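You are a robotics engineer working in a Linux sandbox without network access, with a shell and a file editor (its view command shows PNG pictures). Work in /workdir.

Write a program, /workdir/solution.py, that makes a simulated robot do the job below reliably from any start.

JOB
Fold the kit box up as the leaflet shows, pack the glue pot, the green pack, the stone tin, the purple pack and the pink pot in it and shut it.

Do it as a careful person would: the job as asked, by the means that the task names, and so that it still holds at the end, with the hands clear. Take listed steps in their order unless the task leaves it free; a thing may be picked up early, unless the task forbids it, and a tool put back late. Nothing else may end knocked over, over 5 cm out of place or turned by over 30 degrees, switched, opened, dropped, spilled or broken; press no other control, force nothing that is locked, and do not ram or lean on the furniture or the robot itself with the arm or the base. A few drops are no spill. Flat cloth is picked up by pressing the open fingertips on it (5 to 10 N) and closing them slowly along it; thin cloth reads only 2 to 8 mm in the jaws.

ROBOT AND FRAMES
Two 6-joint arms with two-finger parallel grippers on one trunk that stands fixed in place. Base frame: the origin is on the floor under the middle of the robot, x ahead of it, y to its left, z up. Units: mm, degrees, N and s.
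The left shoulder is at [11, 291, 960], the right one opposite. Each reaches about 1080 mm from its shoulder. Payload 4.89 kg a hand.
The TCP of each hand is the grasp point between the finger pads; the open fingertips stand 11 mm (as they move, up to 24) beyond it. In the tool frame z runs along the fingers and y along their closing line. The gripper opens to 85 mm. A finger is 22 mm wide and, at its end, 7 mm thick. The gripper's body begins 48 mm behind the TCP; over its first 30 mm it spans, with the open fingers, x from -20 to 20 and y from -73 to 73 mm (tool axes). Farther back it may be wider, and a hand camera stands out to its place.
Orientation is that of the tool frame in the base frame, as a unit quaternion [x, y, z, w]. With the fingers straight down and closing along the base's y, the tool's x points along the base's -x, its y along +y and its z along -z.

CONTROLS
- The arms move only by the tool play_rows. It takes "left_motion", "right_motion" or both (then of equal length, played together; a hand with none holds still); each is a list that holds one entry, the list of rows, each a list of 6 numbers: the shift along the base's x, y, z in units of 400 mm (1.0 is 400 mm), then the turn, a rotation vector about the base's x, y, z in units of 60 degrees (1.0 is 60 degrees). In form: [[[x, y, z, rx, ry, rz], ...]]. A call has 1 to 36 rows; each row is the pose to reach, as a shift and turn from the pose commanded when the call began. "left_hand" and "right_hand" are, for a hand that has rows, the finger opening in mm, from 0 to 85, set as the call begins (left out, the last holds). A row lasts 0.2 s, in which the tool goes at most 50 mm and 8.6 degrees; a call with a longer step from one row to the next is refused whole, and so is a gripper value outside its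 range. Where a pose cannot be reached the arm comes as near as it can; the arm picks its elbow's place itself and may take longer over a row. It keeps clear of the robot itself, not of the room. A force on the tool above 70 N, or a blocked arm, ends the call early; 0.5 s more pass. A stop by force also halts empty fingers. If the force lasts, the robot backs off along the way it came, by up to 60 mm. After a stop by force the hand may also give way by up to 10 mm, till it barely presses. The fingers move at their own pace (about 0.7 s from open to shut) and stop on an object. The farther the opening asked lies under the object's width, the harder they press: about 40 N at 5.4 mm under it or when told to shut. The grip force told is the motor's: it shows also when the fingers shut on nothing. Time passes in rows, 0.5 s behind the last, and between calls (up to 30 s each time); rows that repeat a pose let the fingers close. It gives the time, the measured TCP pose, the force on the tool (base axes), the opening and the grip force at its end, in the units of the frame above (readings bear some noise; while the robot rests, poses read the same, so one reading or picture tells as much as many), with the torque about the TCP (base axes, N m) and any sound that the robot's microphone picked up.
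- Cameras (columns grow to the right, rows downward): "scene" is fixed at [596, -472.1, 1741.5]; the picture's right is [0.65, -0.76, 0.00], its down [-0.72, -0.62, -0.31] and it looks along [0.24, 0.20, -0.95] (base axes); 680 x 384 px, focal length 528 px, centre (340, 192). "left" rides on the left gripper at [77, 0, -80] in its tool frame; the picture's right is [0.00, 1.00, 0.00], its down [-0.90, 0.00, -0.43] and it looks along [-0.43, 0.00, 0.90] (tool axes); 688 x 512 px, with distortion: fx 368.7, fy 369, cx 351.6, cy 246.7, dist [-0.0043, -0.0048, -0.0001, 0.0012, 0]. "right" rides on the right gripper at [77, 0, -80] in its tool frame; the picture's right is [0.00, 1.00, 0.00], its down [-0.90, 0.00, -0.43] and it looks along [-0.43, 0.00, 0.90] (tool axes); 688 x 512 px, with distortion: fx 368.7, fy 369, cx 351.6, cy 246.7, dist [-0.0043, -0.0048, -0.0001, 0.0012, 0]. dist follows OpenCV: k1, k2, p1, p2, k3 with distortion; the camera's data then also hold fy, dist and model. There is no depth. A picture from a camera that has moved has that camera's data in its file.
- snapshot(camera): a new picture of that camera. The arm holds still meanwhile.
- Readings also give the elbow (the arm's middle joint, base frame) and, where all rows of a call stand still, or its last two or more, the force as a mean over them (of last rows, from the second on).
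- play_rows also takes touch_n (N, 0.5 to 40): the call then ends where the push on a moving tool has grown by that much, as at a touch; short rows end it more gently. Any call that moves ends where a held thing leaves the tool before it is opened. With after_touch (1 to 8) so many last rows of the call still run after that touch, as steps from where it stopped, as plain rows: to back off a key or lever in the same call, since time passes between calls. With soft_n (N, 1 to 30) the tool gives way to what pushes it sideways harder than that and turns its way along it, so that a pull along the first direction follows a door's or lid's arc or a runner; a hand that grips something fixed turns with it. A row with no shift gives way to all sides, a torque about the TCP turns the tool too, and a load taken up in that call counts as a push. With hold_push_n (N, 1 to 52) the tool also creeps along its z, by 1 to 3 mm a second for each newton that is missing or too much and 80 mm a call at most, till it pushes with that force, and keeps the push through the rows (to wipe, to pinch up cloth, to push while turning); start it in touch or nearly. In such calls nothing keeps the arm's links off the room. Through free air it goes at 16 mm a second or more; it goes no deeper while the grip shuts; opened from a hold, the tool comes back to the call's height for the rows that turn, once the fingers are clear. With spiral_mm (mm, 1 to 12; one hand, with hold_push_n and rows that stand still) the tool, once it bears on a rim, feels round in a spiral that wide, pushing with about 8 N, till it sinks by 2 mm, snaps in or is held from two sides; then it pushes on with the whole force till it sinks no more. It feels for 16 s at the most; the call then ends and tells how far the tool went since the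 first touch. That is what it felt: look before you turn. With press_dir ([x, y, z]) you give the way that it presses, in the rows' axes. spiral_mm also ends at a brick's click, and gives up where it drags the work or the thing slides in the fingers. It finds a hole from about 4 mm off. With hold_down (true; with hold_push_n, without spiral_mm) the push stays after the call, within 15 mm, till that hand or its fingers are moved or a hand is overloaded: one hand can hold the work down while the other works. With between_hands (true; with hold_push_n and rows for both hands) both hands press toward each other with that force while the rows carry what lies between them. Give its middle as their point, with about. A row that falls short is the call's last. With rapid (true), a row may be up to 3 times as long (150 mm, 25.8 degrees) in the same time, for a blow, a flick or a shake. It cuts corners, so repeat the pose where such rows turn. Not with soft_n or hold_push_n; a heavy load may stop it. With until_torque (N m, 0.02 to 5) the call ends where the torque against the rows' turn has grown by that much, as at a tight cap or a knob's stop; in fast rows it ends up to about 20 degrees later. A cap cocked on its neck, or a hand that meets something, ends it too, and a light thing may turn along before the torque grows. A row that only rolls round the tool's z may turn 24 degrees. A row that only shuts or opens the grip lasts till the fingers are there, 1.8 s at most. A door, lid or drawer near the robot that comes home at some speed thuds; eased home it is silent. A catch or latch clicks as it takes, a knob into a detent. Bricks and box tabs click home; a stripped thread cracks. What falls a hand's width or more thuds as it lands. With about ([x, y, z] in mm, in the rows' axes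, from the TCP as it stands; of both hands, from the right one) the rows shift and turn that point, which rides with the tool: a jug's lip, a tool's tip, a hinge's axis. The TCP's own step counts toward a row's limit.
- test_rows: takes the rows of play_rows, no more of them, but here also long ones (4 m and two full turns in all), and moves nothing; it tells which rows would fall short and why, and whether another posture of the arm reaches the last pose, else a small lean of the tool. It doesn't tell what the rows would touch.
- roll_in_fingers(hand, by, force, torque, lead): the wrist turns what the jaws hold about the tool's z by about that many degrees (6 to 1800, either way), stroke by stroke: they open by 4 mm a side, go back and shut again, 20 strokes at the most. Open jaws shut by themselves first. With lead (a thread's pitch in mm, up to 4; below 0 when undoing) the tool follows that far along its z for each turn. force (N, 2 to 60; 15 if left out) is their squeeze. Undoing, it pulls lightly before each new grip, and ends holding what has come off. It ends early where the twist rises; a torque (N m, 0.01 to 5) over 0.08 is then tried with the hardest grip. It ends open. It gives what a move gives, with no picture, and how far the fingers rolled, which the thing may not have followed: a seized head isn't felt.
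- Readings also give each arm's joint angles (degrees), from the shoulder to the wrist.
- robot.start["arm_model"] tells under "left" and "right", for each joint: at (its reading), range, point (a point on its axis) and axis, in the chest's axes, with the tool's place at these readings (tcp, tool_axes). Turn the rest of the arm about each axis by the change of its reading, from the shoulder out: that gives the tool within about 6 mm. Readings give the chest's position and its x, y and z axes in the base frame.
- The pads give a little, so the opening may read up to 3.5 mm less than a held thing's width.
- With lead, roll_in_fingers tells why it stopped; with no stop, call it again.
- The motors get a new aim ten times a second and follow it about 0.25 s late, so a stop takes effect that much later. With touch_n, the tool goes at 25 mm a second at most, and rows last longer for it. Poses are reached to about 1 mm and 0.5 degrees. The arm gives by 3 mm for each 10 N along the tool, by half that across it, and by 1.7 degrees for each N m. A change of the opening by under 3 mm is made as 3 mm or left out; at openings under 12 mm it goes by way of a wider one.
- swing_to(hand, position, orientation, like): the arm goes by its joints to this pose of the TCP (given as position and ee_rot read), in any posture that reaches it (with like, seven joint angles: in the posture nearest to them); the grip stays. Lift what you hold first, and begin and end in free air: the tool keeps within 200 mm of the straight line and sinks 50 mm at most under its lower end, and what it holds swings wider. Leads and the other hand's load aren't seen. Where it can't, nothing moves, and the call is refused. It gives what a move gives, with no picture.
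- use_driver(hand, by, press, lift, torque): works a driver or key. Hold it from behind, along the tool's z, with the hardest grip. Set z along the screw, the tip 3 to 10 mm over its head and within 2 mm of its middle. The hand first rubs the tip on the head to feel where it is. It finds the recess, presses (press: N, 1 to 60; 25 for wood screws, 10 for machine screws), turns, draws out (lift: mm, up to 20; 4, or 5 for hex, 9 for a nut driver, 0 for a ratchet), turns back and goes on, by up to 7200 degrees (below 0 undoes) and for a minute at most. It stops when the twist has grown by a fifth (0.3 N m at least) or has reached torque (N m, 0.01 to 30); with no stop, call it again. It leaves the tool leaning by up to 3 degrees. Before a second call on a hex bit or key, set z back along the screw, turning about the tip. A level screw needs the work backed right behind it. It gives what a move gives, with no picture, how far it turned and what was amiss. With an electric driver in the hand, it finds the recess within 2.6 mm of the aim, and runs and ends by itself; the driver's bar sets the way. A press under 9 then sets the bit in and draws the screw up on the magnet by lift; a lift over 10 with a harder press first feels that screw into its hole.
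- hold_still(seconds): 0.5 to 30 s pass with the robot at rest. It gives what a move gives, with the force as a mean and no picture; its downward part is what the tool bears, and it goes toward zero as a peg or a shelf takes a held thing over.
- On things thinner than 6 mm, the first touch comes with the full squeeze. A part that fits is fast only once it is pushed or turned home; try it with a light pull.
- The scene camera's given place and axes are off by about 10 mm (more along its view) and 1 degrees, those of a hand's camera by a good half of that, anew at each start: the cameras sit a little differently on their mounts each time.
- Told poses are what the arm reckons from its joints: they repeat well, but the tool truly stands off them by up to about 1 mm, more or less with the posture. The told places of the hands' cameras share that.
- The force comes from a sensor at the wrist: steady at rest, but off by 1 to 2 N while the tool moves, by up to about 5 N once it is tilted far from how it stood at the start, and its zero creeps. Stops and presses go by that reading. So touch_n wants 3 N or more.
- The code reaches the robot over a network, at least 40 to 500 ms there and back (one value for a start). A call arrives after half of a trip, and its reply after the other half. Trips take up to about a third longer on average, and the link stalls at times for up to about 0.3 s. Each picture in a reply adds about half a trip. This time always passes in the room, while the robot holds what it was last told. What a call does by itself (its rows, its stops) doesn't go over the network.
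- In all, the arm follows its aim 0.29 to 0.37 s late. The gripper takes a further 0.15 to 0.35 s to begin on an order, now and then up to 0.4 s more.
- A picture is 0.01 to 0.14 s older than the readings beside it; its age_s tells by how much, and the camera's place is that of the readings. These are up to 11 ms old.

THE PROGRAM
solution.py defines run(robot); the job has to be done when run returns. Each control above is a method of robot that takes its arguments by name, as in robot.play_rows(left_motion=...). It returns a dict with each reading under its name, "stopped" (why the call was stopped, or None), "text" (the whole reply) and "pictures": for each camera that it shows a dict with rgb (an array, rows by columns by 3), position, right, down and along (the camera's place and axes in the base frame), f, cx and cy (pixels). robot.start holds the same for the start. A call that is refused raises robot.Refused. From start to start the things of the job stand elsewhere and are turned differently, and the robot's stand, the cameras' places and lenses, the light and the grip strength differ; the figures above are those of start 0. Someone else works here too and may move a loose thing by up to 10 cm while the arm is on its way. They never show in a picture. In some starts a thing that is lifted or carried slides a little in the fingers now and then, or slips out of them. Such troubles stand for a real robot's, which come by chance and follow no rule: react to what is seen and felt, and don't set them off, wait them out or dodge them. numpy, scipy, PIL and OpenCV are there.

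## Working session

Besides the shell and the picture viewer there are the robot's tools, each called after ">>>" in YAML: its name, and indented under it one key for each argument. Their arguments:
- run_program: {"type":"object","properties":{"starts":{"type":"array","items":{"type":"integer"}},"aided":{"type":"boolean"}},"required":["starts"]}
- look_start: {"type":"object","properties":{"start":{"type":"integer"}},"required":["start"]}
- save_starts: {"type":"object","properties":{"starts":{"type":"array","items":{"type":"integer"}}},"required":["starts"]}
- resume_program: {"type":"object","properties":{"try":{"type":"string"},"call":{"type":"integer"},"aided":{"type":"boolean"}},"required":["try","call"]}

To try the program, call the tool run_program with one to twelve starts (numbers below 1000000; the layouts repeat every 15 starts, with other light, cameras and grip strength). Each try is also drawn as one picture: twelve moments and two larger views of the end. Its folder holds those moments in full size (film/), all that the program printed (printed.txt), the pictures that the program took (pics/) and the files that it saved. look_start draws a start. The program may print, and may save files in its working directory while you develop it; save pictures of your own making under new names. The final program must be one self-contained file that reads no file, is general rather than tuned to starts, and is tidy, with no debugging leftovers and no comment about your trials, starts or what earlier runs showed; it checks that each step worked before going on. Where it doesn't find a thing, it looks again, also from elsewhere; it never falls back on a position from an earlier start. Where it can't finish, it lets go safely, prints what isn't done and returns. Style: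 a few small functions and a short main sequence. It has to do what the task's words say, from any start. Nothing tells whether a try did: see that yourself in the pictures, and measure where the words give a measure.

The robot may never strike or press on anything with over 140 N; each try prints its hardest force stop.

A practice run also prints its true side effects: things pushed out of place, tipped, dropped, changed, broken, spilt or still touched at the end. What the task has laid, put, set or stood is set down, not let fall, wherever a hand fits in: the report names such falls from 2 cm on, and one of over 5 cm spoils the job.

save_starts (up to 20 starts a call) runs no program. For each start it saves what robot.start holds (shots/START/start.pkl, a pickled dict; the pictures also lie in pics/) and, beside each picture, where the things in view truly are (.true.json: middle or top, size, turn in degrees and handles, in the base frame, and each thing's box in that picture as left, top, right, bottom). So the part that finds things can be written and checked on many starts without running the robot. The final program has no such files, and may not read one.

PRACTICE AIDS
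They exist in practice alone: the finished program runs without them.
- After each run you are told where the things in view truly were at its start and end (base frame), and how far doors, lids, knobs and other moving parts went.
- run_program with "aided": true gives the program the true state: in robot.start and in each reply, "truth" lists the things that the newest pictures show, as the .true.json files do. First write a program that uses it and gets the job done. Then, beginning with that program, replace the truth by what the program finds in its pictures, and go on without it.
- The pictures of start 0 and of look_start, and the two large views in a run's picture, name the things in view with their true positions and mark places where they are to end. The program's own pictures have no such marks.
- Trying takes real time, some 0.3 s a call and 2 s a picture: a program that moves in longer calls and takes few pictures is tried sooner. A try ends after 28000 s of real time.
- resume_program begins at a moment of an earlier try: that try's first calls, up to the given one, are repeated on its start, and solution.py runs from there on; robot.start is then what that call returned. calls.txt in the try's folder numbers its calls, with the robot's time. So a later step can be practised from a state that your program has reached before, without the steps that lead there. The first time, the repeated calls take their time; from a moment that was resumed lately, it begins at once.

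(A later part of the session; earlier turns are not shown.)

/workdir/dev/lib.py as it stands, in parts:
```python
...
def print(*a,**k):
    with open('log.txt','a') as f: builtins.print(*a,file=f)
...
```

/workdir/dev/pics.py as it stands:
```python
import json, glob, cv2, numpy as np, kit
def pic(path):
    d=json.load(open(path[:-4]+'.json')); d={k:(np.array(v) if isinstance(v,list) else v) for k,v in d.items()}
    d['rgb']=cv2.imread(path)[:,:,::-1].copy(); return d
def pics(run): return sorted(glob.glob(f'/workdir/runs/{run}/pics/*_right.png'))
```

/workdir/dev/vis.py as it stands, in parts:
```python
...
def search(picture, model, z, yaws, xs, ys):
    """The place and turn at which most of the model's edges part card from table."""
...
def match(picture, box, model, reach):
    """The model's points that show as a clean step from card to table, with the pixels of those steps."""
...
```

>>> run_program:
  starts: [30,31,32,33,34,35,40,44]
  aided: true

```text
start 30: the program ran to its end; ended at 1068 s after 433 calls; force stops 0; side effects: none; picture: runs/037_start30/film.png
truly, at the start (base frame, mm): kit box middle [731.0, -222.0, 741.0], turned -167.0 degrees; glue pot middle [976.0, -88.0, 756.0], turned 174.0 degrees; kit box inside top [731.0, -224.0, 742.0], turned -167.0 degrees; green pack middle [1012.0, -204.0, 750.0], turned -21.0 degrees; stone tin middle [952.0, -333.0, 750.0], turned -36.0 degrees; purple pack middle [1007.0, -447.0, 751.0], turned -92.0 degrees; pink pot middle [1024.0, -365.0, 753.0], turned -96.0 degrees; brown tray middle [730.0, 153.0, 751.0], turned -90.0 degrees; kit box inner wall middle [693.0, -62.0, 741.0], turned to -0.0 degrees (shut 90.0, open 0.0); kit box wall top middle [700.0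, -90.0, 741.0], turned to -0.0 degrees (shut 90.0, open 0.0); kit box right front ear middle [597.0, -144.0, 741.0], turned to -0.0 degrees (shut 90.0, open 0.0); kit box front wall middle [706.0, -118.0, 741.0], turned to -0.0 degrees (shut 90.0, open 0.0); kit box right back ear middle [646.0, -351.0, 741.0], turned to 0.0 degrees (shut 90.0, open 0.0); ring stand middle [757.0, 296.0, 763.0], turned 0.0 degrees; kit box right side middle [621.0, -248.0, 741.0], turned to 0.0 degrees (shut 90.0, open 0.0); kit box right lid wing middle [679.0, -453.0, 741.0], turned to 0.0 degrees (shut 90.0, open 0.0)
truly, at the end (base frame, mm): kit box middle [705.0, -49.0, 741.0], turned -179.0 degrees; glue pot middle [903.0, -136.0, 756.0], turned 174.0 degrees; kit box inside top [705.0, -50.0, 742.0], turned -179.0 degrees; green pack middle [928.0, -226.0, 750.0], turned -20.0 degrees; stone tin middle [952.0, -333.0, 750.0], turned -36.0 degrees; purple pack middle [904.0, -387.0, 751.0], turned -113.0 degrees; pink pot middle [1003.0, -386.0, 753.0], turned -96.0 degrees; kit box wall top middle [703.0, 29.0, 794.0], turned to 83.1 degrees (shut 90.0, open 0.0); kit box right front ear middle [646.0, 27.0, 768.0], turned to 89.6 degrees (shut 90.0, open 0.0); kit box front wall middle [703.0, 32.0, 768.0], turned to 89.5 degrees (shut 90.0, open 0.0); kit box inner wall middle [703.0, 26.0, 769.0], turned to 96.1 degrees (shut 90.0, open 0.0); ring stand middle [757.0, 296.0, 763.0], turned 0.0 degrees; kit box right side middle [618.0, -51.0, 768.0], turned to 89.0 degrees (shut 90.0, open 0.0); kit box left front ear middle [760.0, 30.0, 768.0], turned to 89.6 degrees (shut 90.0, open 0.0); brown tray middle [730.0, 153.0, 751.0], turned -90.0 degrees; kit box left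 side middle [792.0, -47.0, 768.0], turned to 89.0 degrees (shut 90.0, open 0.0)
truly, parts that move: kit box inner wall turns from 90 (shut) to 0 (open) degrees: -0 at the start, -0 to 140.8 on the way, 96.1 at the end; kit box wall top turns from 90 (shut) to 0 (open) degrees: -0 at the start, -0.2 to 84.4 on the way, 83.1 at the end; kit box right front ear turns from 90 (shut) to 0 (open) degrees: -0 at the start, -52 to 139.8 on the way, 89.6 at the end; kit box front wall turns from 90 (shut) to 0 (open) degrees: -0 at the start, -0.1 to 90.6 on the way, 89.5 at the end; kit box right back ear turns from 90 (shut) to 0 (open) degrees: 0 at the start, -51.9 to 144.1 on the way, 85 at the end; kit box right side turns from 90 (shut) to 0 (open) degrees: 0 at the start, 0 to 153.9 on the way, 89 at the end; kit box right lid wing turns from 90 (shut) to 0 (open) degrees: 0 at the start, 0 to 159.5 on the way, 94.5 at the end; door turns from 0 (shut) to 100 (open) degrees: 0 at the start, 0 to 0 on the way, 0 at the end
Done: move the glue pot to a better place
Done: move the green pack to a better place
Done: move the purple pack to a better place
Done: move the pink pot to a better place
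Done: raise the far side
Done: raise the near side
Done: fold the back ears in
Done: fold the front ears in
Done: crease the inner wall
Done: raise the front wall
Done: lock the front wall
Done: fold the lid's flap
Trouble in the step 'fold the far wing': the box is not to be seen
Done: fold the far wing
Done: fold the near wing
Trouble in the step 'raise the back wall': the box is not to be seen
Done: raise the back wall
Not done: raise the back wall (the box is not to be seen), and all that follows it.

start 31: the program ran to its end; ended at 897 s after 373 calls; force stops 0; side effects: none; picture: runs/037_start31/film.png
truly, at the start (base frame, mm): kit box middle [785.0, -156.0, 741.0], turned 172.0 degrees; glue pot middle [944.0, -353.0, 756.0], turned 32.0 degrees; kit box inside top [784.0, -158.0, 742.0], turned 172.0 degrees; green pack middle [914.0, -478.0, 750.0], turned -158.0 degrees; stone tin middle [991.0, -15.0, 750.0], turned 121.0 degrees; purple pack middle [985.0, -139.0, 751.0], turned -157.0 degrees; pink pot middle [981.0, -473.0, 753.0], turned 58.0 degrees; kit box right lid wing middle [654.0, -353.0, 741.0], turned to 0.0 degrees (shut 90.0, open 0.0); kit box right back ear middle [659.0, -246.0, 741.0], turned to 0.0 degrees (shut 90.0, open 0.0); kit box lid middle [756.0, -364.0, 741.0], turned to 0.0 degrees (shut 90.0, open 0.0); kit box lid flap middle [743.0, -461.0, 741.0], turned to 0.0 degrees (shut 90.0, open 0.0); kit box back wall middle [770.0, -262.0, 741.0], turned to -0.0 degrees (shut 90.0, open 0.0); kit box right front ear middle [688.0, -35.0, 741.0], turned to -0.0 degrees (shut 90.0, open 0.0); brown tray middle [730.0, 153.0, 751.0], turned -90.0 degrees; kit box right side middle [673.0,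 -141.0, 741.0], turned to -0.0 degrees (shut 90.0, open 0.0); kit box left lid wing middle [858.0, -381.0, 741.0], turned to 0.0 degrees (shut 90.0, open 0.0)
truly, at the end (base frame, mm): kit box middle [705.0, -48.0, 742.0], turned -179.0 degrees; glue pot middle [944.0, -353.0, 756.0], turned 32.0 degrees; kit box inside top [705.0, -50.0, 743.0], turned -179.0 degrees; green pack middle [910.0, -288.0, 750.0], turned -158.0 degrees; stone tin middle [905.0, -144.0, 750.0], turned 121.0 degrees; purple pack middle [924.0, -214.0, 751.0], turned -158.0 degrees; pink pot middle [984.0, -288.0, 753.0], turned 58.0 degrees; kit box lid flap middle [710.0, -344.0, 761.0], turned to 63.6 degrees (shut 90.0, open 0.0); ring stand middle [757.0, 296.0, 763.0], turned 0.0 degrees; kit box left lid wing middle [811.0, -260.0, 741.0], turned to 0.3 degrees (shut 90.0, open 0.0); brown tray middle [730.0, 153.0, 751.0], turned -90.0 degrees; kit box lid middle [709.0, -258.0, 741.0], turned to 0.6 degrees (shut 90.0, open 0.0); kit box right front ear middle [647.0, 29.0, 768.0], turned to 89.6 degrees (shut 90.0, open 0.0); kit box wall top middle [704.0, 30.0, 794.0], turned to 83.1 degrees (shut 90.0, open 0.0); kit box right lid wing middle [606.0, -263.0, 741.0], turned to 0.3 degrees (shut 90.0, open 0.0); kit box left back ear middle [765.0, -128.0, 768.0], turned to 84.3 degrees (shut 90.0, open 0.0)
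truly, parts that move: kit box right lid wing turns from 90 (shut) to 0 (open) degrees: 0 at the start, 0 to 0.3 on the way, 0.3 at the end; kit box right back ear turns from 90 (shut) to 0 (open) degrees: 0 at the start, -53.5 to 142.4 on the way, 83.7 at the end; kit box lid turns from 90 (shut) to 0 (open) degrees: 0 at the start, 0 to 0.9 on the way, 0.6 at the end; kit box lid flap turns from 90 (shut) to 0 (open) degrees: 0 at the start, 0 to 109.4 on the way, 63.6 at the end; kit box back wall turns from 90 (shut) to 0 (open) degrees: -0 at the start, -1.2 to -0 on the way, -0.8 at the end; kit box right front ear turns from 90 (shut) to 0 (open) degrees: -0 at the start, -53.5 to 140.4 on the way, 89.6 at the end; kit box right side turns from 90 (shut) to 0 (open) degrees: -0 at the start, -0.1 to 154.3 on the way, 89 at the end; kit box left lid wing turns from 90 (shut) to 0 (open) degrees: 0 at the start, 0 to 0.3 on the way, 0.3 at the end
Done: move the green pack to a better place
Done: move the stone tin to a better place
Done: move the purple pack to a better place
Done: move the pink pot to a better place
Done: raise the far side
Done: raise the near side
Done: fold the back ears in
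Done: fold the front ears in
Done: crease the inner wall
Done: raise the front wall
Done: lock the front wall
Trouble in the step 'fold the lid's flap': the box is not to be seen
Trouble in the step 'fold the lid's flap': the finger does not catch the flap's edge
Not done: fold the lid's flap (it did not work in several goes), and all that follows it.

start 32: the program ran to its end; ended at 918 s after 360 calls; force stops 0; side effects: none; picture: runs/037_start32/film.png
truly, at the start (base frame, mm): kit box middle [739.0, -256.0, 741.0], turned -168.0 degrees; glue pot middle [997.0, -195.0, 756.0], turned -175.0 degrees; kit box inside top [740.0, -257.0, 742.0], turned -168.0 degrees; green pack middle [911.0, -133.0, 750.0], turned -86.0 degrees; stone tin middle [928.0, -232.0, 750.0], turned 154.0 degrees; purple pack middle [977.0, -355.0, 751.0], turned 47.0 degrees; pink pot middle [965.0, -437.0, 753.0], turned -93.0 degrees; brown tray middle [730.0, 103.0, 751.0], turned -90.0 degrees; kit box inner wall middle [705.0, -95.0, 741.0], turned to -0.0 degrees (shut 90.0, open 0.0); kit box right lid wing middle [683.0, -485.0, 741.0], turned to 0.0 degrees (shut 90.0, open 0.0); kit box wall top middle [711.0, -123.0, 741.0], turned to -0.0 degrees (shut 90.0, open 0.0); kit box right back ear middle [651.0, -383.0, 741.0], turned to 0.0 degrees (shut 90.0, open 0.0); kit box right front ear middle [607.0, -174.0, 741.0], turned to -0.0 degrees (shut 90.0, open 0.0); kit box front wall middle [717.0, -151.0, 741.0], turned to -0.0 degrees (shut 90.0, open 0.0); kit box right side middle [629.0, -279.0, 741.0], turned to 0.0 degrees (shut 90.0, open 0.0); ring stand middle [757.0, 247.0, 763.0], turned 0.0 degrees
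truly, at the end (base frame, mm): kit box middle [704.0, -97.0, 741.0], turned -179.0 degrees; glue pot middle [705.0, -97.0, 759.0], turned -174.0 degrees; kit box inside top [704.0, -98.0, 742.0], turned -179.0 degrees; green pack middle [911.0, -133.0, 750.0], turned -86.0 degrees; stone tin middle [928.0, -232.0, 750.0], turned 154.0 degrees; purple pack middle [977.0, -355.0, 751.0], turned 47.0 degrees; pink pot middle [965.0, -437.0, 753.0], turned -93.0 degrees; kit box wall top middle [702.0, -19.0, 794.0], turned to 83.3 degrees (shut 90.0, open 0.0); kit box right front ear middle [645.0, -20.0, 768.0], turned to 89.6 degrees (shut 90.0, open 0.0); kit box front wall middle [702.0, -16.0, 768.0], turned to 89.5 degrees (shut 90.0, open 0.0); kit box inner wall middle [702.0, -22.0, 769.0], turned to 95.9 degrees (shut 90.0, open 0.0); ring stand middle [757.0, 247.0, 763.0], turned 0.0 degrees; kit box left front ear middle [760.0, -18.0, 768.0], turned to 89.6 degrees (shut 90.0, open 0.0); kit box right side middle [617.0, -99.0, 768.0], turned to 89.0 degrees (shut 90.0, open 0.0); brown tray middle [730.0, 103.0, 751.0], turned -90.0 degrees; kit box left side middle [790.0, -95.0, 768.0], turned to 88.9 degrees (shut 90.0, open 0.0)
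truly, parts that move: kit box inner wall turns from 90 (shut) to 0 (open) degrees: -0 at the start, -0 to 140.9 on the way, 95.9 at the end; kit box right lid wing turns from 90 (shut) to 0 (open) degrees: 0 at the start, 0 to 159.7 on the way, 94.7 at the end; kit box wall top turns from 90 (shut) to 0 (open) degrees: -0 at the start, -0.5 to 84.8 on the way, 83.3 at the end; kit box right back ear turns from 90 (shut) to 0 (open) degrees: 0 at the start, -48.3 to 143.8 on the way, 85 at the end; kit box right front ear turns from 90 (shut) to 0 (open) degrees: -0 at the start, -48.4 to 140.7 on the way, 89.6 at the end; kit box front wall turns from 90 (shut) to 0 (open) degrees: -0 at the start, -0.1 to 90.5 on the way, 89.5 at the end; kit box right side turns from 90 (shut) to 0 (open) degrees: 0 at the start, -0.1 to 152.9 on the way, 89 at the end; kit box lid turns from 90 (shut) to 0 (open) degrees: 0 at the start, -1.4 to 12.3 on the way, -0.2 at the end
Done: move the glue pot to a better place
Done: raise the far side
Done: raise the near side
Done: fold the back ears in
Done: fold the front ears in
Done: crease the inner wall
Done: raise the front wall
Done: lock the front wall
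Done: fold the lid's flap
Done: fold the far wing
Done: fold the near wing
Done: raise the back wall
Not done: pack the glue pot (the box is not to be seen), and all that follows it.

start 33: the program ran to its end; ended at 914 s after 376 calls; force stops 0; side effects: none; picture: runs/037_start33/film.png
truly, at the start (base frame, mm): kit box middle [736.0, -182.0, 741.0], turned 153.0 degrees; glue pot middle [965.0, -32.0, 756.0], turned 46.0 degrees; kit box inside top [735.0, -184.0, 742.0], turned 153.0 degrees; green pack middle [975.0, -115.0, 750.0], turned 52.0 degrees; stone tin middle [906.0, -282.0, 750.0], turned -88.0 degrees; purple pack middle [970.0, -288.0, 751.0], turned 150.0 degrees; pink pot middle [944.0, -360.0, 753.0], turned 118.0 degrees; kit box right lid wing middle [548.0, -326.0, 741.0], turned to 0.0 degrees (shut 90.0, open 0.0); kit box lid flap middle [597.0, -457.0, 741.0], turned to 0.0 degrees (shut 90.0, open 0.0); kit box right back ear middle [588.0, -226.0, 741.0], turned to 0.0 degrees (shut 90.0, open 0.0); kit box lid middle [641.0, -369.0, 741.0], turned to -0.0 degrees (shut 90.0, open 0.0); brown tray middle [730.0, 153.0, 751.0], turned -90.0 degrees; kit box back wall middle [688.0, -278.0, 741.0], turned to -0.0 degrees (shut 90.0, open 0.0); kit box right front ear middle [684.0, -36.0, 741.0], turned to -0.0 degrees (shut 90.0, open 0.0); ring stand middle [757.0, 296.0, 763.0], turned 0.0 degrees; kit box right side middle [636.0, -131.0, 741.0], turned to -0.0 degrees (shut 90.0, open 0.0)
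truly, at the end (base frame, mm): kit box middle [704.0, -47.0, 741.0], turned -179.0 degrees; glue pot middle [901.0, -134.0, 756.0], turned 46.0 degrees; kit box inside top [705.0, -49.0, 742.0], turned -179.0 degrees; green pack middle [922.0, -206.0, 750.0], turned 52.0 degrees; stone tin middle [906.0, -282.0, 750.0], turned -88.0 degrees; purple pack middle [970.0, -288.0, 751.0], turned 150.0 degrees; pink pot middle [944.0, -360.0, 753.0], turned 118.0 degrees; kit box wall top middle [704.0, 31.0, 794.0], turned to 82.2 degrees (shut 90.0, open 0.0); kit box right front ear middle [646.0, 30.0, 768.0], turned to 89.6 degrees (shut 90.0, open 0.0); kit box front wall middle [703.0, 33.0, 768.0], turned to 89.5 degrees (shut 90.0, open 0.0); kit box inner wall middle [704.0, 27.0, 769.0], turned to 97.0 degrees (shut 90.0, open 0.0); ring stand middle [757.0, 296.0, 763.0], turned 0.0 degrees; kit box right side middle [618.0, -49.0, 768.0], turned to 88.9 degrees (shut 90.0, open 0.0); brown tray middle [730.0, 153.0, 751.0], turned -90.0 degrees; kit box left side middle [791.0, -46.0, 768.0], turned to 89.0 degrees (shut 90.0, open 0.0); kit box right back ear middle [647.0, -128.0, 768.0], turned to 84.8 degrees (shut 90.0, open 0.0)
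truly, parts that move: kit box right lid wing turns from 90 (shut) to 0 (open) degrees: 0 at the start, 0 to 163.6 on the way, 97.1 at the end; kit box lid flap turns from 90 (shut) to 0 (open) degrees: 0 at the start, 0 to 108.7 on the way, 63.4 at the end; kit box right back ear turns from 90 (shut) to 0 (open) degrees: 0 at the start, -56.3 to 142 on the way, 84.8 at the end; kit box lid turns from 90 (shut) to 0 (open) degrees: -0 at the start, -1.3 to 10.8 on the way, -0.2 at the end; kit box back wall turns from 90 (shut) to 0 (open) degrees: -0 at the start, -1.2 to 35.7 on the way, 35.7 at the end; kit box right front ear turns from 90 (shut) to 0 (open) degrees: -0 at the start, -56.4 to 140.4 on the way, 89.6 at the end; kit box right side turns from 90 (shut) to 0 (open) degrees: -0 at the start, -0 to 155.1 on the way, 88.9 at the end; kit box left lid wing turns from 90 (shut) to 0 (open) degrees: 0 at the start, 0 to 160.4 on the way, 95.1 at the end
Done: move the glue pot to a better place
Done: move the green pack to a better place
Done: raise the far side
Done: raise the near side
Done: fold the back ears in
Done: fold the front ears in
Done: crease the inner wall
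Done: raise the front wall
Done: lock the front wall
Done: fold the lid's flap
Done: fold the far wing
Trouble in the step 'fold the near wing': the box is not to be seen
Done: fold the near wing
Trouble in the step 'raise the back wall': the box is not to be seen
Done: raise the back wall
Not done: raise the back wall (the box is not to be seen), and all that follows it.

start 34: the program ran to its end; ended at 926 s after 334 calls; force stops 0; side effects: none; picture: runs/037_start34/film.png
truly, at the start (base frame, mm): kit box middle [796.0, -148.0, 741.0], turned -179.0 degrees; glue pot middle [978.0, -110.0, 756.0], turned -5.0 degrees; kit box inside top [796.0, -150.0, 742.0], turned -179.0 degrees; green pack middle [992.0, -183.0, 750.0], turned -29.0 degrees; stone tin middle [996.0, -259.0, 750.0], turned -61.0 degrees; purple pack middle [1024.0, -17.0, 751.0], turned -59.0 degrees; pink pot middle [962.0, -466.0, 753.0], turned -77.0 degrees; brown tray middle [730.0, 153.0, 751.0], turned -90.0 degrees; ring stand middle [757.0, 296.0, 763.0], turned 0.0 degrees; kit box inner wall middle [793.0, 17.0, 741.0], turned to -0.0 degrees (shut 90.0, open 0.0); kit box right front ear middle [682.0, -43.0, 741.0], turned to -0.0 degrees (shut 90.0, open 0.0); kit box wall top middle [793.0, -12.0, 741.0], turned to -0.0 degrees (shut 90.0, open 0.0); kit box right back ear middle [685.0, -256.0, 741.0], turned to 0.0 degrees (shut 90.0, open 0.0); kit box right lid wing middle [696.0, -363.0, 741.0], turned to 0.0 degrees (shut 90.0, open 0.0); kit box front wall middle [794.0, -41.0, 741.0], turned to -0.0 degrees (shut 90.0, open 0.0); kit box right side middle [683.0, -150.0, 741.0], turned to -0.0 degrees (shut 90.0, open 0.0)
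truly, at the end (base frame, mm): kit box middle [705.0, -51.0, 742.0], turned -179.0 degrees; glue pot middle [903.0, -135.0, 756.0], turned -5.0 degrees; kit box inside top [705.0, -53.0, 743.0], turned -179.0 degrees; green pack middle [924.0, -206.0, 750.0], turned -29.0 degrees; stone tin middle [996.0, -259.0, 750.0], turned -61.0 degrees; purple pack middle [923.0, -280.0, 751.0], turned -59.0 degrees; pink pot middle [948.0, -386.0, 753.0], turned -77.0 degrees; kit box left lid wing middle [810.0, -263.0, 741.0], turned to 0.3 degrees (shut 90.0, open 0.0); ring stand middle [757.0, 296.0, 763.0], turned 0.0 degrees; kit box left back ear middle [764.0, -132.0, 768.0], turned to 83.5 degrees (shut 90.0, open 0.0); brown tray middle [730.0, 153.0, 751.0], turned -90.0 degrees; kit box lid flap middle [708.0, -347.0, 761.0], turned to 64.1 degrees (shut 90.0, open 0.0); kit box lid middle [707.0, -261.0, 741.0], turned to 0.7 degrees (shut 90.0, open 0.0); kit box back wall middle [706.0, -158.0, 742.0], turned to -0.9 degrees (shut 90.0, open 0.0); kit box right front ear middle [647.0, 26.0, 768.0], turned to 89.6 degrees (shut 90.0, open 0.0); kit box wall top middle [704.0, 27.0, 794.0], turned to 82.7 degrees (shut 90.0, open 0.0)
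truly, parts that move: kit box inner wall turns from 90 (shut) to 0 (open) degrees: -0 at the start, -0 to 141.9 on the way, 96.5 at the end; kit box right front ear turns from 90 (shut) to 0 (open) degrees: -0 at the start, -47.5 to 141.4 on the way, 89.6 at the end; kit box wall top turns from 90 (shut) to 0 (open) degrees: -0 at the start, -0 to 84.2 on the way, 82.7 at the end; kit box right back ear turns from 90 (shut) to 0 (open) degrees: 0 at the start, -47.5 to 142.6 on the way, 83.9 at the end; kit box right lid wing turns from 90 (shut) to 0 (open) degrees: 0 at the start, 0 to 0.3 on the way, 0.3 at the end; kit box front wall turns from 90 (shut) to 0 (open) degrees: -0 at the start, -0 to 90.5 on the way, 89.5 at the end; kit box right side turns from 90 (shut) to 0 (open) degrees: -0 at the start, -0.1 to 152.7 on the way, 89 at the end; kit box lid turns from 90 (shut) to 0 (open) degrees: 0 at the start, 0 to 0.9 on the way, 0.7 at the end
Done: move the glue pot to a better place
Done: move the green pack to a better place
Done: move the purple pack to a better place
Done: move the pink pot to a better place
Done: raise the far side
Done: raise the near side
Done: fold the back ears in
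Done: fold the front ears in
Done: crease the inner wall
Done: raise the front wall
Done: lock the front wall
Done: fold the lid's flap
Trouble in the step 'fold the far wing': the box is not to be seen
Trouble in the step 'fold the far wing': the box is not to be seen
Trouble in the step 'fold the far wing': the box is not to be seen
Not done: fold the far wing (it did not work in several goes), and all that follows it.

start 35: the program ran to its end; ended at 1027 s after 414 calls; force stops 0; side effects: none; picture: runs/037_start35/film.png
truly, at the start (base frame, mm): kit box middle [772.0, -244.0, 741.0], turned 175.0 degrees; glue pot middle [980.0, -159.0, 756.0], turned -105.0 degrees; kit box inside top [772.0, -245.0, 742.0], turned 175.0 degrees; green pack middle [974.0, -265.0, 750.0], turned -84.0 degrees; stone tin middle [1004.0, -399.0, 750.0], turned -106.0 degrees; purple pack middle [838.0, 7.0, 751.0], turned -62.0 degrees; pink pot middle [947.0, -470.0, 753.0], turned 86.0 degrees; kit box right lid wing middle [650.0, -446.0, 741.0], turned to 0.0 degrees (shut 90.0, open 0.0); kit box right back ear middle [651.0, -339.0, 741.0], turned to 0.0 degrees (shut 90.0, open 0.0); kit box lid middle [753.0, -452.0, 741.0], turned to 0.0 degrees (shut 90.0, open 0.0); kit box back wall middle [762.0, -350.0, 741.0], turned to -0.0 degrees (shut 90.0, open 0.0); kit box right side middle [660.0, -233.0, 741.0], turned to -0.0 degrees (shut 90.0, open 0.0); kit box lid flap middle [744.0, -550.0, 741.0], turned to 0.0 degrees (shut 90.0, open 0.0); brown tray middle [730.0, 153.0, 751.0], turned -90.0 degrees; kit box left lid wing middle [855.0, -465.0, 741.0], turned to 0.0 degrees (shut 90.0, open 0.0); kit box right front ear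 middle [671.0, -127.0, 741.0], turned to -0.0 degrees (shut 90.0, open 0.0)
truly, at the end (base frame, mm): kit box middle [704.0, -48.0, 741.0], turned -178.0 degrees; glue pot middle [702.0, -49.0, 759.0], turned -103.0 degrees; kit box inside top [704.0, -50.0, 742.0], turned -178.0 degrees; green pack middle [974.0, -265.0, 750.0], turned -84.0 degrees; stone tin middle [1004.0, -399.0, 750.0], turned -106.0 degrees; purple pack middle [952.0, -336.0, 751.0], turned -61.0 degrees; pink pot middle [903.0, -280.0, 753.0], turned 86.0 degrees; kit box wall top middle [702.0, 30.0, 794.0], turned to 88.5 degrees (shut 90.0, open 0.0); kit box right front ear middle [644.0, 28.0, 768.0], turned to 89.6 degrees (shut 90.0, open 0.0); kit box front wall middle [701.0, 32.0, 768.0], turned to 89.5 degrees (shut 90.0, open 0.0); kit box inner wall middle [702.0, 26.0, 768.0], turned to 90.7 degrees (shut 90.0, open 0.0); ring stand middle [757.0, 296.0, 763.0], turned 0.0 degrees; kit box right side middle [617.0, -51.0, 768.0], turned to 89.2 degrees (shut 90.0, open 0.0); brown tray middle [730.0, 153.0, 751.0], turned -90.0 degrees; kit box left side middle [790.0, -46.0, 768.0], turned to 89.1 degrees (shut 90.0, open 0.0); kit box right back ear middle [648.0, -130.0, 768.0], turned to 85.6 degrees (shut 90.0, open 0.0)
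truly, parts that move: kit box right lid wing turns from 90 (shut) to 0 (open) degrees: 0 at the start, 0 to 165.6 on the way, 98.4 at the end; kit box right back ear turns from 90 (shut) to 0 (open) degrees: 0 at the start, -55.9 to 144.9 on the way, 85.6 at the end; kit box lid turns from 90 (shut) to 0 (open) degrees: 0 at the start, -1.3 to 10.9 on the way, -0.3 at the end; kit box back wall turns from 90 (shut) to 0 (open) degrees: -0 at the start, -1.2 to 35.4 on the way, 35.4 at the end; kit box right side turns from 90 (shut) to 0 (open) degrees: -0 at the start, -0 to 155 on the way, 89.2 at the end; kit box lid flap turns from 90 (shut) to 0 (open) degrees: 0 at the start, 0 to 104.7 on the way, 60.9 at the end; kit box left lid wing turns from 90 (shut) to 0 (open) degrees: 0 at the start, 0 to 159.2 on the way, 94.5 at the end; kit box right front ear turns from 90 (shut) to 0 (open) degrees: -0 at the start, -56 to 140.9 on the way, 89.6 at the end
Done: move the purple pack to a better place
Done: move the pink pot to a better place
Done: raise the far side
Done: raise the near side
Done: fold the back ears in
Done: fold the front ears in
Done: crease the inner wall
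Done: raise the front wall
Done: lock the front wall
Done: fold the lid's flap
Trouble in the step 'fold the far wing': the box is not to be seen
Done: fold the far wing
Done: fold the near wing
Trouble in the step 'raise the back wall': the box is not to be seen
Trouble in the step 'raise the back wall': the box is not to be seen
Done: raise the back wall
Not done: pack the glue pot (the box is not to be seen), and all that follows it.

start 40: the program ran to its end; ended at 801 s after 328 calls; force stops 0; side effects: none; picture: runs/037_start40/film.png
truly, at the start (base frame, mm): kit box middle [777.0, -263.0, 741.0], turned -158.0 degrees; glue pot middle [941.0, -4.0, 756.0], turned 103.0 degrees; kit box inside top [777.0, -264.0, 742.0], turned -158.0 degrees; green pack middle [992.0, -283.0, 750.0], turned 76.0 degrees; stone tin middle [821.0, -39.0, 750.0], turned -67.0 degrees; purple pack middle [975.0, -107.0, 751.0], turned 5.0 degrees; pink pot middle [1002.0, -207.0, 753.0], turned 132.0 degrees; brown tray middle [730.0, 153.0, 751.0], turned -90.0 degrees; kit box inner wall middle [715.0, -110.0, 741.0], turned to -0.0 degrees (shut 90.0, open 0.0); kit box wall top middle [726.0, -136.0, 741.0], turned to -0.0 degrees (shut 90.0, open 0.0); kit box right side middle [672.0, -305.0, 741.0], turned to -0.0 degrees (shut 90.0, open 0.0); kit box right front ear middle [633.0, -206.0, 741.0], turned to -0.0 degrees (shut 90.0, open 0.0); ring stand middle [757.0, 296.0, 763.0], turned 0.0 degrees; kit box front wall middle [737.0, -163.0, 741.0], turned to -0.0 degrees (shut 90.0, open 0.0); kit box right back ear middle [713.0, -403.0, 741.0], turned to 0.0 degrees (shut 90.0, open 0.0); kit box left front ear middle [841.0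, -121.0, 741.0], turned to -0.0 degrees (shut 90.0, open 0.0)
truly, at the end (base frame, mm): kit box middle [705.0, -51.0, 742.0], turned -179.0 degrees; glue pot middle [910.0, -156.0, 756.0], turned 103.0 degrees; kit box inside top [705.0, -52.0, 743.0], turned -179.0 degrees; green pack middle [992.0, -283.0, 750.0], turned 76.0 degrees; stone tin middle [904.0, -82.0, 750.0], turned -67.0 degrees; purple pack middle [930.0, -226.0, 751.0], turned 4.0 degrees; pink pot middle [918.0, -301.0, 753.0], turned 132.0 degrees; kit box lid flap middle [711.0, -358.0, 741.0], turned to 0.0 degrees (shut 90.0, open 0.0); ring stand middle [757.0, 296.0, 763.0], turned 0.0 degrees; kit box left lid wing middle [812.0, -262.0, 741.0], turned to 0.2 degrees (shut 90.0, open 0.0); kit box lid middle [709.0, -260.0, 741.0], turned to 0.9 degrees (shut 90.0, open 0.0); brown tray middle [730.0, 153.0, 751.0], turned -90.0 degrees; kit box right front ear middle [646.0, 26.0, 768.0], turned to 89.6 degrees (shut 90.0, open 0.0); kit box right lid wing middle [606.0, -266.0, 741.0], turned to 0.1 degrees (shut 90.0, open 0.0); kit box wall top middle [703.0, 28.0, 794.0], turned to 82.2 degrees (shut 90.0, open 0.0); kit box left back ear middle [764.0, -130.0, 769.0], turned to 83.9 degrees (shut 90.0, open 0.0)
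truly, parts that move: kit box inner wall turns from 90 (shut) to 0 (open) degrees: -0 at the start, -0 to 141.3 on the way, 97 at the end; kit box wall top turns from 90 (shut) to 0 (open) degrees: -0 at the start, -0 to 83.5 on the way, 82.2 at the end; kit box right side turns from 90 (shut) to 0 (open) degrees: -0 at the start, -0.1 to 154.7 on the way, 89 at the end; kit box right front ear turns from 90 (shut) to 0 (open) degrees: -0 at the start, -54.8 to 140.7 on the way, 89.6 at the end; kit box front wall turns from 90 (shut) to 0 (open) degrees: -0 at the start, -0.1 to 90.5 on the way, 89.5 at the end; kit box right back ear turns from 90 (shut) to 0 (open) degrees: 0 at the start, -54.8 to 143.7 on the way, 84.5 at the end; kit box left front ear turns from 90 (shut) to 0 (open) degrees: -0 at the start, -40.4 to 137.6 on the way, 89.6 at the end; kit box left side turns from 90 (shut) to 0 (open) degrees: -0 at the start, -0 to 151.1 on the way, 89 at the end
Done: move the stone tin to a better place
Done: move the glue pot to a better place
Trouble in the step 'move the purple pack to a better place': it is not in the fingers
Done: move the purple pack to a better place
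Done: move the pink pot to a better place
Done: raise the far side
Done: raise the near side
Done: fold the back ears in
Done: fold the front ears in
Done: crease the inner wall
Done: raise the front wall
Done: lock the front wall
Trouble in the step 'fold the lid's flap': the box is not to be seen
Trouble in the step 'fold the lid's flap': the box is not to be seen
Trouble in the step 'fold the lid's flap': the box is not to be seen
Not done: fold the lid's flap (it did not work in several goes), and all that follows it.

start 44: the program ran to its end; ended at 1621 s after 596 calls; force stops 0; side effects: none; picture: runs/037_start44/film.png
truly, at the start (base frame, mm): kit box middle [750.0, -212.0, 741.0], turned 147.0 degrees; glue pot middle [1012.0, -112.0, 756.0], turned -71.0 degrees; kit box inside top [749.0, -213.0, 742.0], turned 147.0 degrees; green pack middle [985.0, -199.0, 750.0], turned -19.0 degrees; stone tin middle [912.0, -374.0, 750.0], turned -151.0 degrees; purple pack middle [1000.0, -293.0, 751.0], turned 125.0 degrees; pink pot middle [1012.0, -427.0, 753.0], turned -122.0 degrees; kit box right lid wing middle [547.0, -333.0, 741.0], turned to 0.0 degrees (shut 90.0, open 0.0); kit box lid flap middle [581.0, -469.0, 741.0], turned to 0.0 degrees (shut 90.0, open 0.0); kit box right front ear middle [715.0, -61.0, 741.0], turned to -0.0 degrees (shut 90.0, open 0.0); kit box lid middle [635.0, -387.0, 741.0], turned to -0.0 degrees (shut 90.0, open 0.0); brown tray middle [730.0, 153.0, 751.0], turned -90.0 degrees; kit box right back ear middle [598.0, -239.0, 741.0], turned to 0.0 degrees (shut 90.0, open 0.0); kit box right side middle [656.0, -150.0, 741.0], turned to -0.0 degrees (shut 90.0, open 0.0); kit box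 back wall middle [691.0, -301.0, 741.0], turned to -0.0 degrees (shut 90.0, open 0.0); kit box left lid wing middle [718.0, -446.0, 741.0], turned to 0.0 degrees (shut 90.0, open 0.0)
truly, at the end (base frame, mm): kit box middle [705.0, -50.0, 742.0], turned -180.0 degrees; glue pot middle [912.0, -166.0, 756.0], turned -71.0 degrees; kit box inside top [705.0, -51.0, 743.0], turned -180.0 degrees; green pack middle [985.0, -199.0, 750.0], turned -19.0 degrees; stone tin middle [912.0, -374.0, 750.0], turned -151.0 degrees; purple pack middle [1000.0, -293.0, 751.0], turned 125.0 degrees; pink pot middle [1012.0, -427.0, 753.0], turned -122.0 degrees; kit box lid flap middle [707.0, -345.0, 761.0], turned to 63.5 degrees (shut 90.0, open 0.0); kit box right lid wing middle [604.0, -263.0, 741.0], turned to 0.3 degrees (shut 90.0, open 0.0); kit box lid middle [706.0, -259.0, 741.0], turned to 0.6 degrees (shut 90.0, open 0.0); ring stand middle [757.0, 296.0, 763.0], turned 0.0 degrees; kit box left lid wing middle [786.0, -262.0, 762.0], turned to 96.2 degrees (shut 90.0, open 0.0); kit box right back ear middle [647.0, -131.0, 768.0], turned to 83.9 degrees (shut 90.0, open 0.0); brown tray middle [730.0, 153.0, 751.0], turned -90.0 degrees; kit box back wall middle [706.0, -157.0, 742.0], turned to -0.8 degrees (shut 90.0, open 0.0); kit box left back ear middle [764.0, -130.0, 768.0], turned to 83.9 degrees (shut 90.0, open 0.0)
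truly, parts that move: kit box right lid wing turns from 90 (shut) to 0 (open) degrees: 0 at the start, 0 to 0.3 on the way, 0.3 at the end; kit box lid flap turns from 90 (shut) to 0 (open) degrees: 0 at the start, 0 to 109.1 on the way, 63.5 at the end; kit box right front ear turns from 90 (shut) to 0 (open) degrees: -0 at the start, -56.3 to 139.1 on the way, 89.6 at the end; kit box lid turns from 90 (shut) to 0 (open) degrees: -0 at the start, -0 to 0.9 on the way, 0.6 at the end; kit box right back ear turns from 90 (shut) to 0 (open) degrees: 0 at the start, -56.3 to 142.8 on the way, 83.9 at the end; kit box right side turns from 90 (shut) to 0 (open) degrees: -0 at the start, -0 to 155.1 on the way, 89 at the end; kit box back wall turns from 90 (shut) to 0 (open) degrees: -0 at the start, -1.2 to -0 on the way, -0.8 at the end; kit box left lid wing turns from 90 (shut) to 0 (open) degrees: 0 at the start, 0 to 161.8 on the way, 96.2 at the end
Done: move the glue pot to a better place
Done: raise the far side
Done: raise the near side
Done: fold the back ears in
Done: fold the front ears in
Done: crease the inner wall
Trouble in the step 'raise the front wall': the finger does not catch the flap's edge
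Done: raise the front wall
Done: lock the front wall
Done: fold the lid's flap
Trouble in the step 'fold the far wing': the box is not to be seen
Trouble in the step 'fold the far wing': the box is not to be seen
Done: fold the far wing
Trouble in the step 'fold the near wing': the box is not to be seen
Trouble in the step 'fold the near wing': the box is not to be seen
Trouble in the step 'fold the near wing': the box is not to be seen
Not done: fold the near wing (it did not work in several goes), and all that follows it.
```

```bash
cd /workdir
for s in 30 31 32 33 34 35 40 44; do echo "== $s"; grep SURVEY runs/037_start$s/log.txt; grep "^BOX 136" runs/037_start$s/log.txt | awk '{printf "%s %s %s; ",$3,$4,$5}'; echo; grep "^BOX" runs/037_start$s/log.txt | grep -v "^BOX 136" | cut -c5- | tr '\n' ';' | cut -c1-700; echo; grep -B3 "click" runs/037_start$s/log.txt | grep -o "F\[[^]]*\]\|heard.*click\|WT=[0-9]*" | tr '\n' ' '; echo; done
```

```text
== 30
SURVEY [728.0 150.0 740.3] [-3.3 -1.1 1.6 -0.3 -0.2 -0.1] [730.8 -221.3 740.3] 13.110607118050199
[730.7 -221.6 13.2]; [705.2 -212.8 2.7]; [701.9 -211.6 1.4]; [702.1 -211.3 1.4]; [701.9 -211.3 1.3]; [703.3 -210.9 1.6]; [704.0 -210.1 2.0]; [704.7 -211.1 2.3]; [704.9 -212.2 2.2]; [705.3 -213.3 2.4]; [706.7 -212.1 2.4]; [706.4 -210.6 2.4]; [703.9 -50.0 1.0]; 
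116 [702.6 -49.0 0.9] err [-1.5 1.6 -0.0] share 0.03;none;none;none;116 [702.3 -49.2 0.9] err [-2.1 1.4 -0.1] share 0.59;116 [702.5 -49.0 0.8] err [-1.8 1.4 -0.2] share 0.66;none;none;none;116 [702.0 -48.2 1.2] err [-2.0 1.7 -0.1] share 0.03;none;none;none;

F[0.6 -1.0 -0.8] WT=57 F[-0.5 -1.1 1.1] WT=57 F[-0.3 -0.9 1.4] F[3.2 -0.4 26.0] heard: click, click WT=84 
== 31
SURVEY [730.0 152.0 740.8] [4.9 9.0 1.9 0.6 -0.1 -0.1] [785.4 -156.1 740.8] -7.906391864863328
[785.8 -156.1 -7.8]; [710.4 -207.6 -1.3]; [702.9 -209.4 -0.5]; [702.8 -210.0 -0.5]; [702.4 -209.9 -0.6]; [703.7 -209.3 -0.3]; [703.7 -208.9 0.1]; [704.6 -209.9 0.4]; [705.2 -210.7 0.3]; [705.2 -211.7 0.5]; [705.9 -212.1 0.7]; [706.3 -48.0 0.8]; 
none;none;none;116 [707.5 -48.1 1.3] err [2.5 0.3 0.3] share 0.33;116 [707.6 -47.6 1.4] err [2.6 0.8 0.5] share 0.47;

F[1.7 1.0 -0.7] WT=54 F[0.4 1.1 0.2] WT=55 F[0.3 0.6 0.4] WT=55 F[-0.2 1.3 3.6] heard: click, click WT=84 
== 32
SURVEY [726.0 102.0 741.0] [-1.3 -3.7 -2.2 0.0 -0.1 -0.8] [738.6 -255.9 741.0] 11.90360732634438
[738.9 -256.2 12.0]; [705.3 -259.0 2.8]; [697.1 -259.2 0.6]; [697.0 -259.3 0.6]; [697.1 -259.1 0.4]; [698.1 -258.6 0.7]; [699.2 -257.9 1.0]; [699.0 -259.0 1.2]; [699.0 -260.6 1.1]; [699.2 -262.4 1.1]; [700.7 -264.1 0.9]; [702.4 -99.1 0.6]; 
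116 [700.9 -98.4 0.5] err [-1.8 0.5 -0.1] share 0.55;116 [701.0 -97.6 0.5] err [-1.7 0.5 -0.1] share 0.59;116 [700.6 -97.2 0.5] err [-2.1 0.6 -0.1] share 0.58;116 [701.3 -96.9 0.8] err [-1.8 0.5 -0.1] share 0.59;none;116 [704.7 -96.9 1.1] err [0.8 -0.1 -0.2] share 0.61;none;none;none;

F[1.5 0.2 0.1] WT=58 F[1.2 0.5 -0.3] F[4.4 -0.4 22.2] WT=82 F[2.4 0.0 31.6] heard: click, click WT=84 
== 33
SURVEY [728.0 152.0 740.4] [-5.3 0.8 9.8 0.1 -0.0 0.3] [737.6 -181.7 740.4] -26.857685057192896
[738.0 -181.9 -27.1]; [708.7 -209.4 -4.2]; [704.2 -210.0 -1.9]; [703.8 -209.9 -1.9]; [703.9 -210.0 -2.0]; [705.6 -209.4 -1.8]; [705.6 -208.9 -1.5]; [705.9 -209.4 -1.2]; [707.3 -210.7 -1.4]; [707.1 -211.5 -1.3]; [707.4 -212.8 -1.0]; [705.3 -47.8 0.4]; 
116 [706.2 -48.2 0.8] err [2.3 0.4 0.4] share 0.28;116 [706.5 -47.7 1.0] err [2.6 0.7 0.5] share 0.58;none;none;none;116 [706.1 -48.0 0.8] err [2.1 0.4 0.5] share 0.45;none;none;none;116 [706.7 -47.5 1.0] err [2.4 0.4 0.3] share 0.34;none;none;none;

F[-0.2 1.1 2.0] WT=54 F[-0.7 1.9 -0.5] WT=55 F[-0.8 0.5 0.4] WT=55 F[-0.5 0.6 3.8] heard: click, click WT=83 
== 34
SURVEY [728.0 150.0 740.9] [-4.1 2.6 2.5 -0.0 -0.1 -0.2] [794.8 -148.7 740.9] 1.0817013503036361
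[795.2 -149.1 1.1]; [707.8 -210.8 0.4]; [698.7 -211.3 0.2]; [699.2 -211.3 0.2]; [698.2 -211.3 0.2]; [699.6 -210.7 0.5]; [700.6 -210.2 0.4]; [700.9 -210.9 0.7]; [700.9 -211.9 0.8]; [701.9 -213.2 0.9]; [702.0 -214.8 1.0]; [704.4 -52.2 0.7]; 
116 [703.3 -51.1 0.8] err [-1.7 0.8 0.1] share 0.00;none;none;none;none;none;none;none;none;none;

F[-0.4 -2.8 0.8] WT=58 F[-0.3 -2.4 0.7] F[2.5 -1.9 25.3] WT=70 F[1.8 -1.9 31.0] heard: click, click WT=84 
== 35
SURVEY [728.0 152.0 741.7] [3.1 -2.9 5.1 0.0 -0.5 -0.4] [772.9 -243.1 741.7] -5.350238460383208
[773.0 -243.0 -5.3]; [705.9 -213.0 -1.1]; [701.3 -210.1 -0.8]; [701.3 -210.2 -0.8]; [701.1 -210.0 -1.1]; [702.2 -209.9 -0.7]; [703.8 -209.0 0.4]; [704.0 -209.4 0.9]; [704.9 -210.6 0.8]; [704.5 -211.7 1.0]; [705.9 -212.4 0.8]; [703.3 -48.8 1.0]; 
none;116 [704.2 -50.0 1.0] err [1.3 -0.4 -0.1] share 0.47;none;none;none;none;116 [703.6 -49.4 2.0] err [0.7 -0.2 0.6] share 0.50;none;116 [703.6 -49.1 2.1] err [0.6 0.0 0.8] share 0.47;none;none;none;none;none;none;none;116 [703.4 -49.2 2.3] err [0.4 -0.3 1.0] share 0.17;116 [702.4 -48.7 1.5] err [-1.2 -0.3 -0.2] share 0.13;none;none;none;

F[2.3 -0.5 32.9] WT=58 F[0.9 -0.5 39.6] WT=60 F[3.8 0.5 45.3] WT=63 F[1.4 -1.2 52.4] heard: click, click WT=84 
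== 40
SURVEY [728.0 150.0 740.5] [-0.1 -1.0 0.6 -0.5 0.0 -0.1] [776.2 -262.1 740.5] 22.030179514666276
[777.0 -261.9 22.0]; [704.2 -217.2 2.6]; [699.0 -211.6 0.4]; [698.8 -211.8 0.4]; [698.9 -211.6 0.2]; [699.5 -210.9 0.5]; [701.2 -210.5 1.0]; [700.9 -211.0 1.2]; [701.3 -212.4 1.2]; [701.1 -213.2 1.5]; [702.9 -213.8 1.5]; [704.1 -50.4 1.2]; 
none;none;none;none;none;none;none;none;none;

F[0.1 -0.2 -2.5] WT=56 F[0.0 -2.0 -0.9] WT=56 F[-0.1 -0.9 -1.3] F[-0.5 -0.2 1.4] heard: click, click WT=84 
== 44
SURVEY [728.0 150.0 742.8] [-4.6 4.1 -9.4 -0.2 -0.2 -0.2] [751.6 -212.7 742.8] -33.43569539204165
[752.4 -213.3 -33.7]; [723.2 -212.9 -9.1]; [719.3 -213.1 -7.2]; [719.5 -212.6 -6.9]; [719.1 -212.6 -6.9]; [720.0 -213.0 -7.0]; [719.5 -213.0 -6.9]; [719.8 -212.7 -6.9]; [720.0 -212.3 -7.0]; [719.5 -212.7 -7.0]; [720.2 -212.5 -7.1]; [719.5 -212.8 -6.9]; [720.9 -212.5 -6.8]; [720.2 -212.4 -6.8]; [719.2 -212.9 -6.7]; [718.8 -213.0 -6.7]; [719.6 -212.1 -6.6]; [719.4 -212.6 -6.7]; [719.8 -212.5 -6.8]; [718.8 -212.1 -6.6]; [718.4 -213.5 -6.3]; [718.3 -213.4 -6.3]; [717.8 -212.7 -6.4]; [718.7 -212.5 -6.6]; [719.0 -214.2 -6.7]; [718.4 -213.5 -6.5]; [718.8 -213.3 -6.6]; [719.0 -212.6 -6.6]; [718.1 -214.1 -6.3]; [718.4 -213.1 -6.5]; [718.0 -213.2 -6.4]; [718.1 -212.9 -6.5]; [715.4 -214.2 -6.0]; [706.0 -50.3 0.4]; 
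none;116 [707.0 -50.8 1.3] err [2.0 -0.9 0.6] share 0.43;none;none;none;none;none;none;none;116 [707.1 -50.1 0.9] err [2.2 -0.5 0.5] share 0.44;none;none;none;none;none;none;none;none;none;

F[0.4 1.3 0.6] WT=56 F[0.2 -0.6 2.6] WT=57 F[0.4 -0.2 2.3] F[2.0 0.1 22.8] heard: click, click WT=84 
```

```bash
cd /workdir/dev; cat > tub.py <<'E'
import re,pickle,sys
from pics import *; from data import mont
def boxpics(run):
    """(picture path, truth pose, state) for each find_box picture"""
    L=open(f'/workdir/runs/{run}/log.txt').read().split('\n'); out=[]; n=0; pose=None; st=''
    P={int(p.split('/')[-1][:3]):p for p in pics(run)}
    for l in L:
        m=re.match(r'(\d+) \d+s',l)
        if m:
            n=int(m[1]); a=re.search(r'\| (.*)@([-\d]+),([-\d]+),\d+,([-\d]+)',l)
            if a: pose=[float(a[i]) for i in (2,3,4)]; st=a[1]
        if l.startswith('BOX'): out.append((n+1,l,pose,st))
    return out,P
if __name__=='__main__':
    o,P=boxpics('037_start33'); print(sorted(P)[-14:]); print([x[0] for x in o][-12:])
E
python3 tub.py; tail -5 ../runs/037_start33/calls.txt
```

```text
[354, 356, 360, 362, 384, 386, 388, 390, 394, 396, 421, 423, 425, 427]
[279, 303, 305, 307, 313, 335, 337, 339, 345, 370, 372, 374]
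372 906.9 s snapshot
373 910.5 s play_rows
374 910.6 s snapshot
375 913.1 s play_rows
376 914.0 s play_rows
```

```bash
cd /workdir; for s in 30 31 32 33 34 35 40 44; do echo -n "$s L: "; grep -E "^[0-9]+ [0-9]+s L\[[^]]*\] F\[[-0-9. ]* 4[3-7]\.[0-9]\]" runs/037_start$s/log.txt | awk '{printf "%s ",$5}' | tr -d ']'; echo -n " R: "; grep -E "^[0-9]+ [0-9]+s R\[[^]]*\] F\[[-0-9. ]* 4[3-7]\.[0-9]\]" runs/037_start$s/log.txt | awk '{printf "%s ",$5}'| tr -d ']'; echo; done; sed -n '/^SURVEY/,$p' runs/037_start44/log.txt | sed -n 2,32p | cut -c1-170
```

```text
30 L: 768.1 768.1 767.9 767.9 767.9 767.9 767.9 767.8 767.8 767.9 767.9 767.9 767.8 767.9 768.0  R: 767.4 767.5 767.5 767.7 816.7 767.6 
31 L: 768.6 768.6 768.8 768.6 768.5 768.5 768.5 768.5 768.5 768.6  R: 768.2 768.1 768.0 768.1 
32 L: 768.0 768.0 768.0 768.0 768.0 768.0 768.1 767.8 767.8 768.0 768.0 767.9 768.0 767.7 767.7  R: 768.1 768.2 768.2 768.3 
33 L: 767.3 767.3 767.3 767.4 767.3 767.3 767.3 767.1 767.1 767.3 767.3 767.1 767.3 767.7 767.7  R: 767.7 767.7 767.7 767.7 
34 L: 768.1 768.1 768.2 768.1 768.0 768.0 768.0 768.1 768.1  R: 768.0 768.1 768.0 768.0 
35 L: 767.8 767.8 767.7 767.7 767.7 767.7 767.7 767.8 767.7 767.8 767.8 767.6 767.7 767.7 767.5  R: 768.6 768.6 768.6 768.6 818.8 
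40 L: 767.5 767.5 767.4 767.5 767.3 767.3 767.3  R: 767.7 767.8 767.8 767.8 
44 L: 768.1 768.1 767.9 767.8 767.7 767.7 767.7 767.6 767.6 767.8 767.8  R: 769.8 770.0 769.7 769.7 
16 37s R[724.6 -337.6 1025.9] F[0.5 0.0 0.4] g85/0   | 
BOX 136 [752.4 -213.3 -33.7] err [2.1 -1.0 -0.2] share 0.52
18 40s R[727.7 -360.8 972.7] F[0.3 0.0 1.3] g85/0   | 
19 45s R[648.5 -364.0 842.2] F[0.6 -0.5 0.5] g0/31   | 
20 47s R[648.9 -364.0 785.7] F[0.8 -0.9 0.2] g0/31   | 
21 52s L[847.3 -65.8 843.0] F[-0.4 0.2 -0.8] g0/19   | 
22 53s L[847.7 -65.4 785.1] F[-0.2 0.0 -0.6] g0/21   | 
23 61s L[687.5 -37.6 785.4] F[-0.1 0.0 -1.1] g0/20 R[697.1 -391.8 785.1] F[0.5 -0.3 -0.4] g0/31   |  @721,-213,741,-9,t0
24 65s L[559.9 289.9 962.8] F[0.6 -0.5 0.1] g0/20   | 
25 67s R[697.5 -392.4 942.7] F[0.6 0.0 -0.6] g0/30   | 
26 70s R[753.0 -360.5 1026.4] F[0.5 -0.2 1.2] g85/0   | 
BOX 136 [723.2 -212.9 -9.1] err [2.3 -0.1 -0.0] share 0.65
28 72s R[728.1 -361.0 973.3] F[0.1 -0.6 0.1] g85/0   | 
29 76s R[691.6 -393.2 843.0] F[0.3 -0.8 0.1] g0/30   | 
30 78s R[691.8 -393.0 785.7] F[0.7 -0.6 0.3] g0/30   | 
31 82s L[747.3 -39.1 842.4] F[-0.4 0.1 -0.9] g0/20   | 
32 83s L[748.1 -39.2 785.8] F[-0.7 0.3 -0.9] g0/20   | 
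33 91s L[692.7 -37.2 785.3] F[-0.1 0.6 -1.7] g0/20 R[694.8 -391.7 785.7] F[0.4 -0.7 -0.1] g0/30   |  @718,-213,741,-7,t0
34 95s L[559.9 289.5 963.2] F[0.8 -0.6 -0.1] g0/20   | 
35 96s R[695.4 -392.5 942.8] F[0.7 -0.7 -0.1] g0/30   | 
36 100s R[753.7 -360.7 1026.2] F[0.2 -0.4 1.4] g85/0   | 
BOX 136 [719.3 -213.1 -7.2] err [1.1 0.1 0.2] share 0.68
38 102s R[728.1 -360.8 972.6] F[0.5 0.6 0.2] g85/0   | 
39 106s R[693.6 -394.0 842.4] F[0.7 -1.2 0.7] g0/31   | 
40 108s R[693.8 -394.2 785.4] F[0.7 -0.7 0.1] g0/31   | 
41 111s L[738.5 -38.8 842.3] F[-0.3 0.4 -1.2] g0/20   | 
42 113s L[739.0 -38.5 786.0] F[-0.4 0.3 -0.5] g0/20   | 
43 121s L[692.7 -37.3 785.4] F[-0.2 0.4 -1.1] g0/21 R[695.0 -391.8 785.4] F[1.0 -0.9 -0.8] g0/31   |  @718,-212,741,-7,t0
44 124s L[559.8 289.9 963.3] F[0.4 -0.1 -0.3] g0/20   | 
45 126s R[695.3 -392.0 942.7] F[1.1 -0.8 -0.7] g0/30   | 
46 130s R[753.8 -360.6 1026.0] F[0.0 -0.1 0.5] g85/0   | 
```

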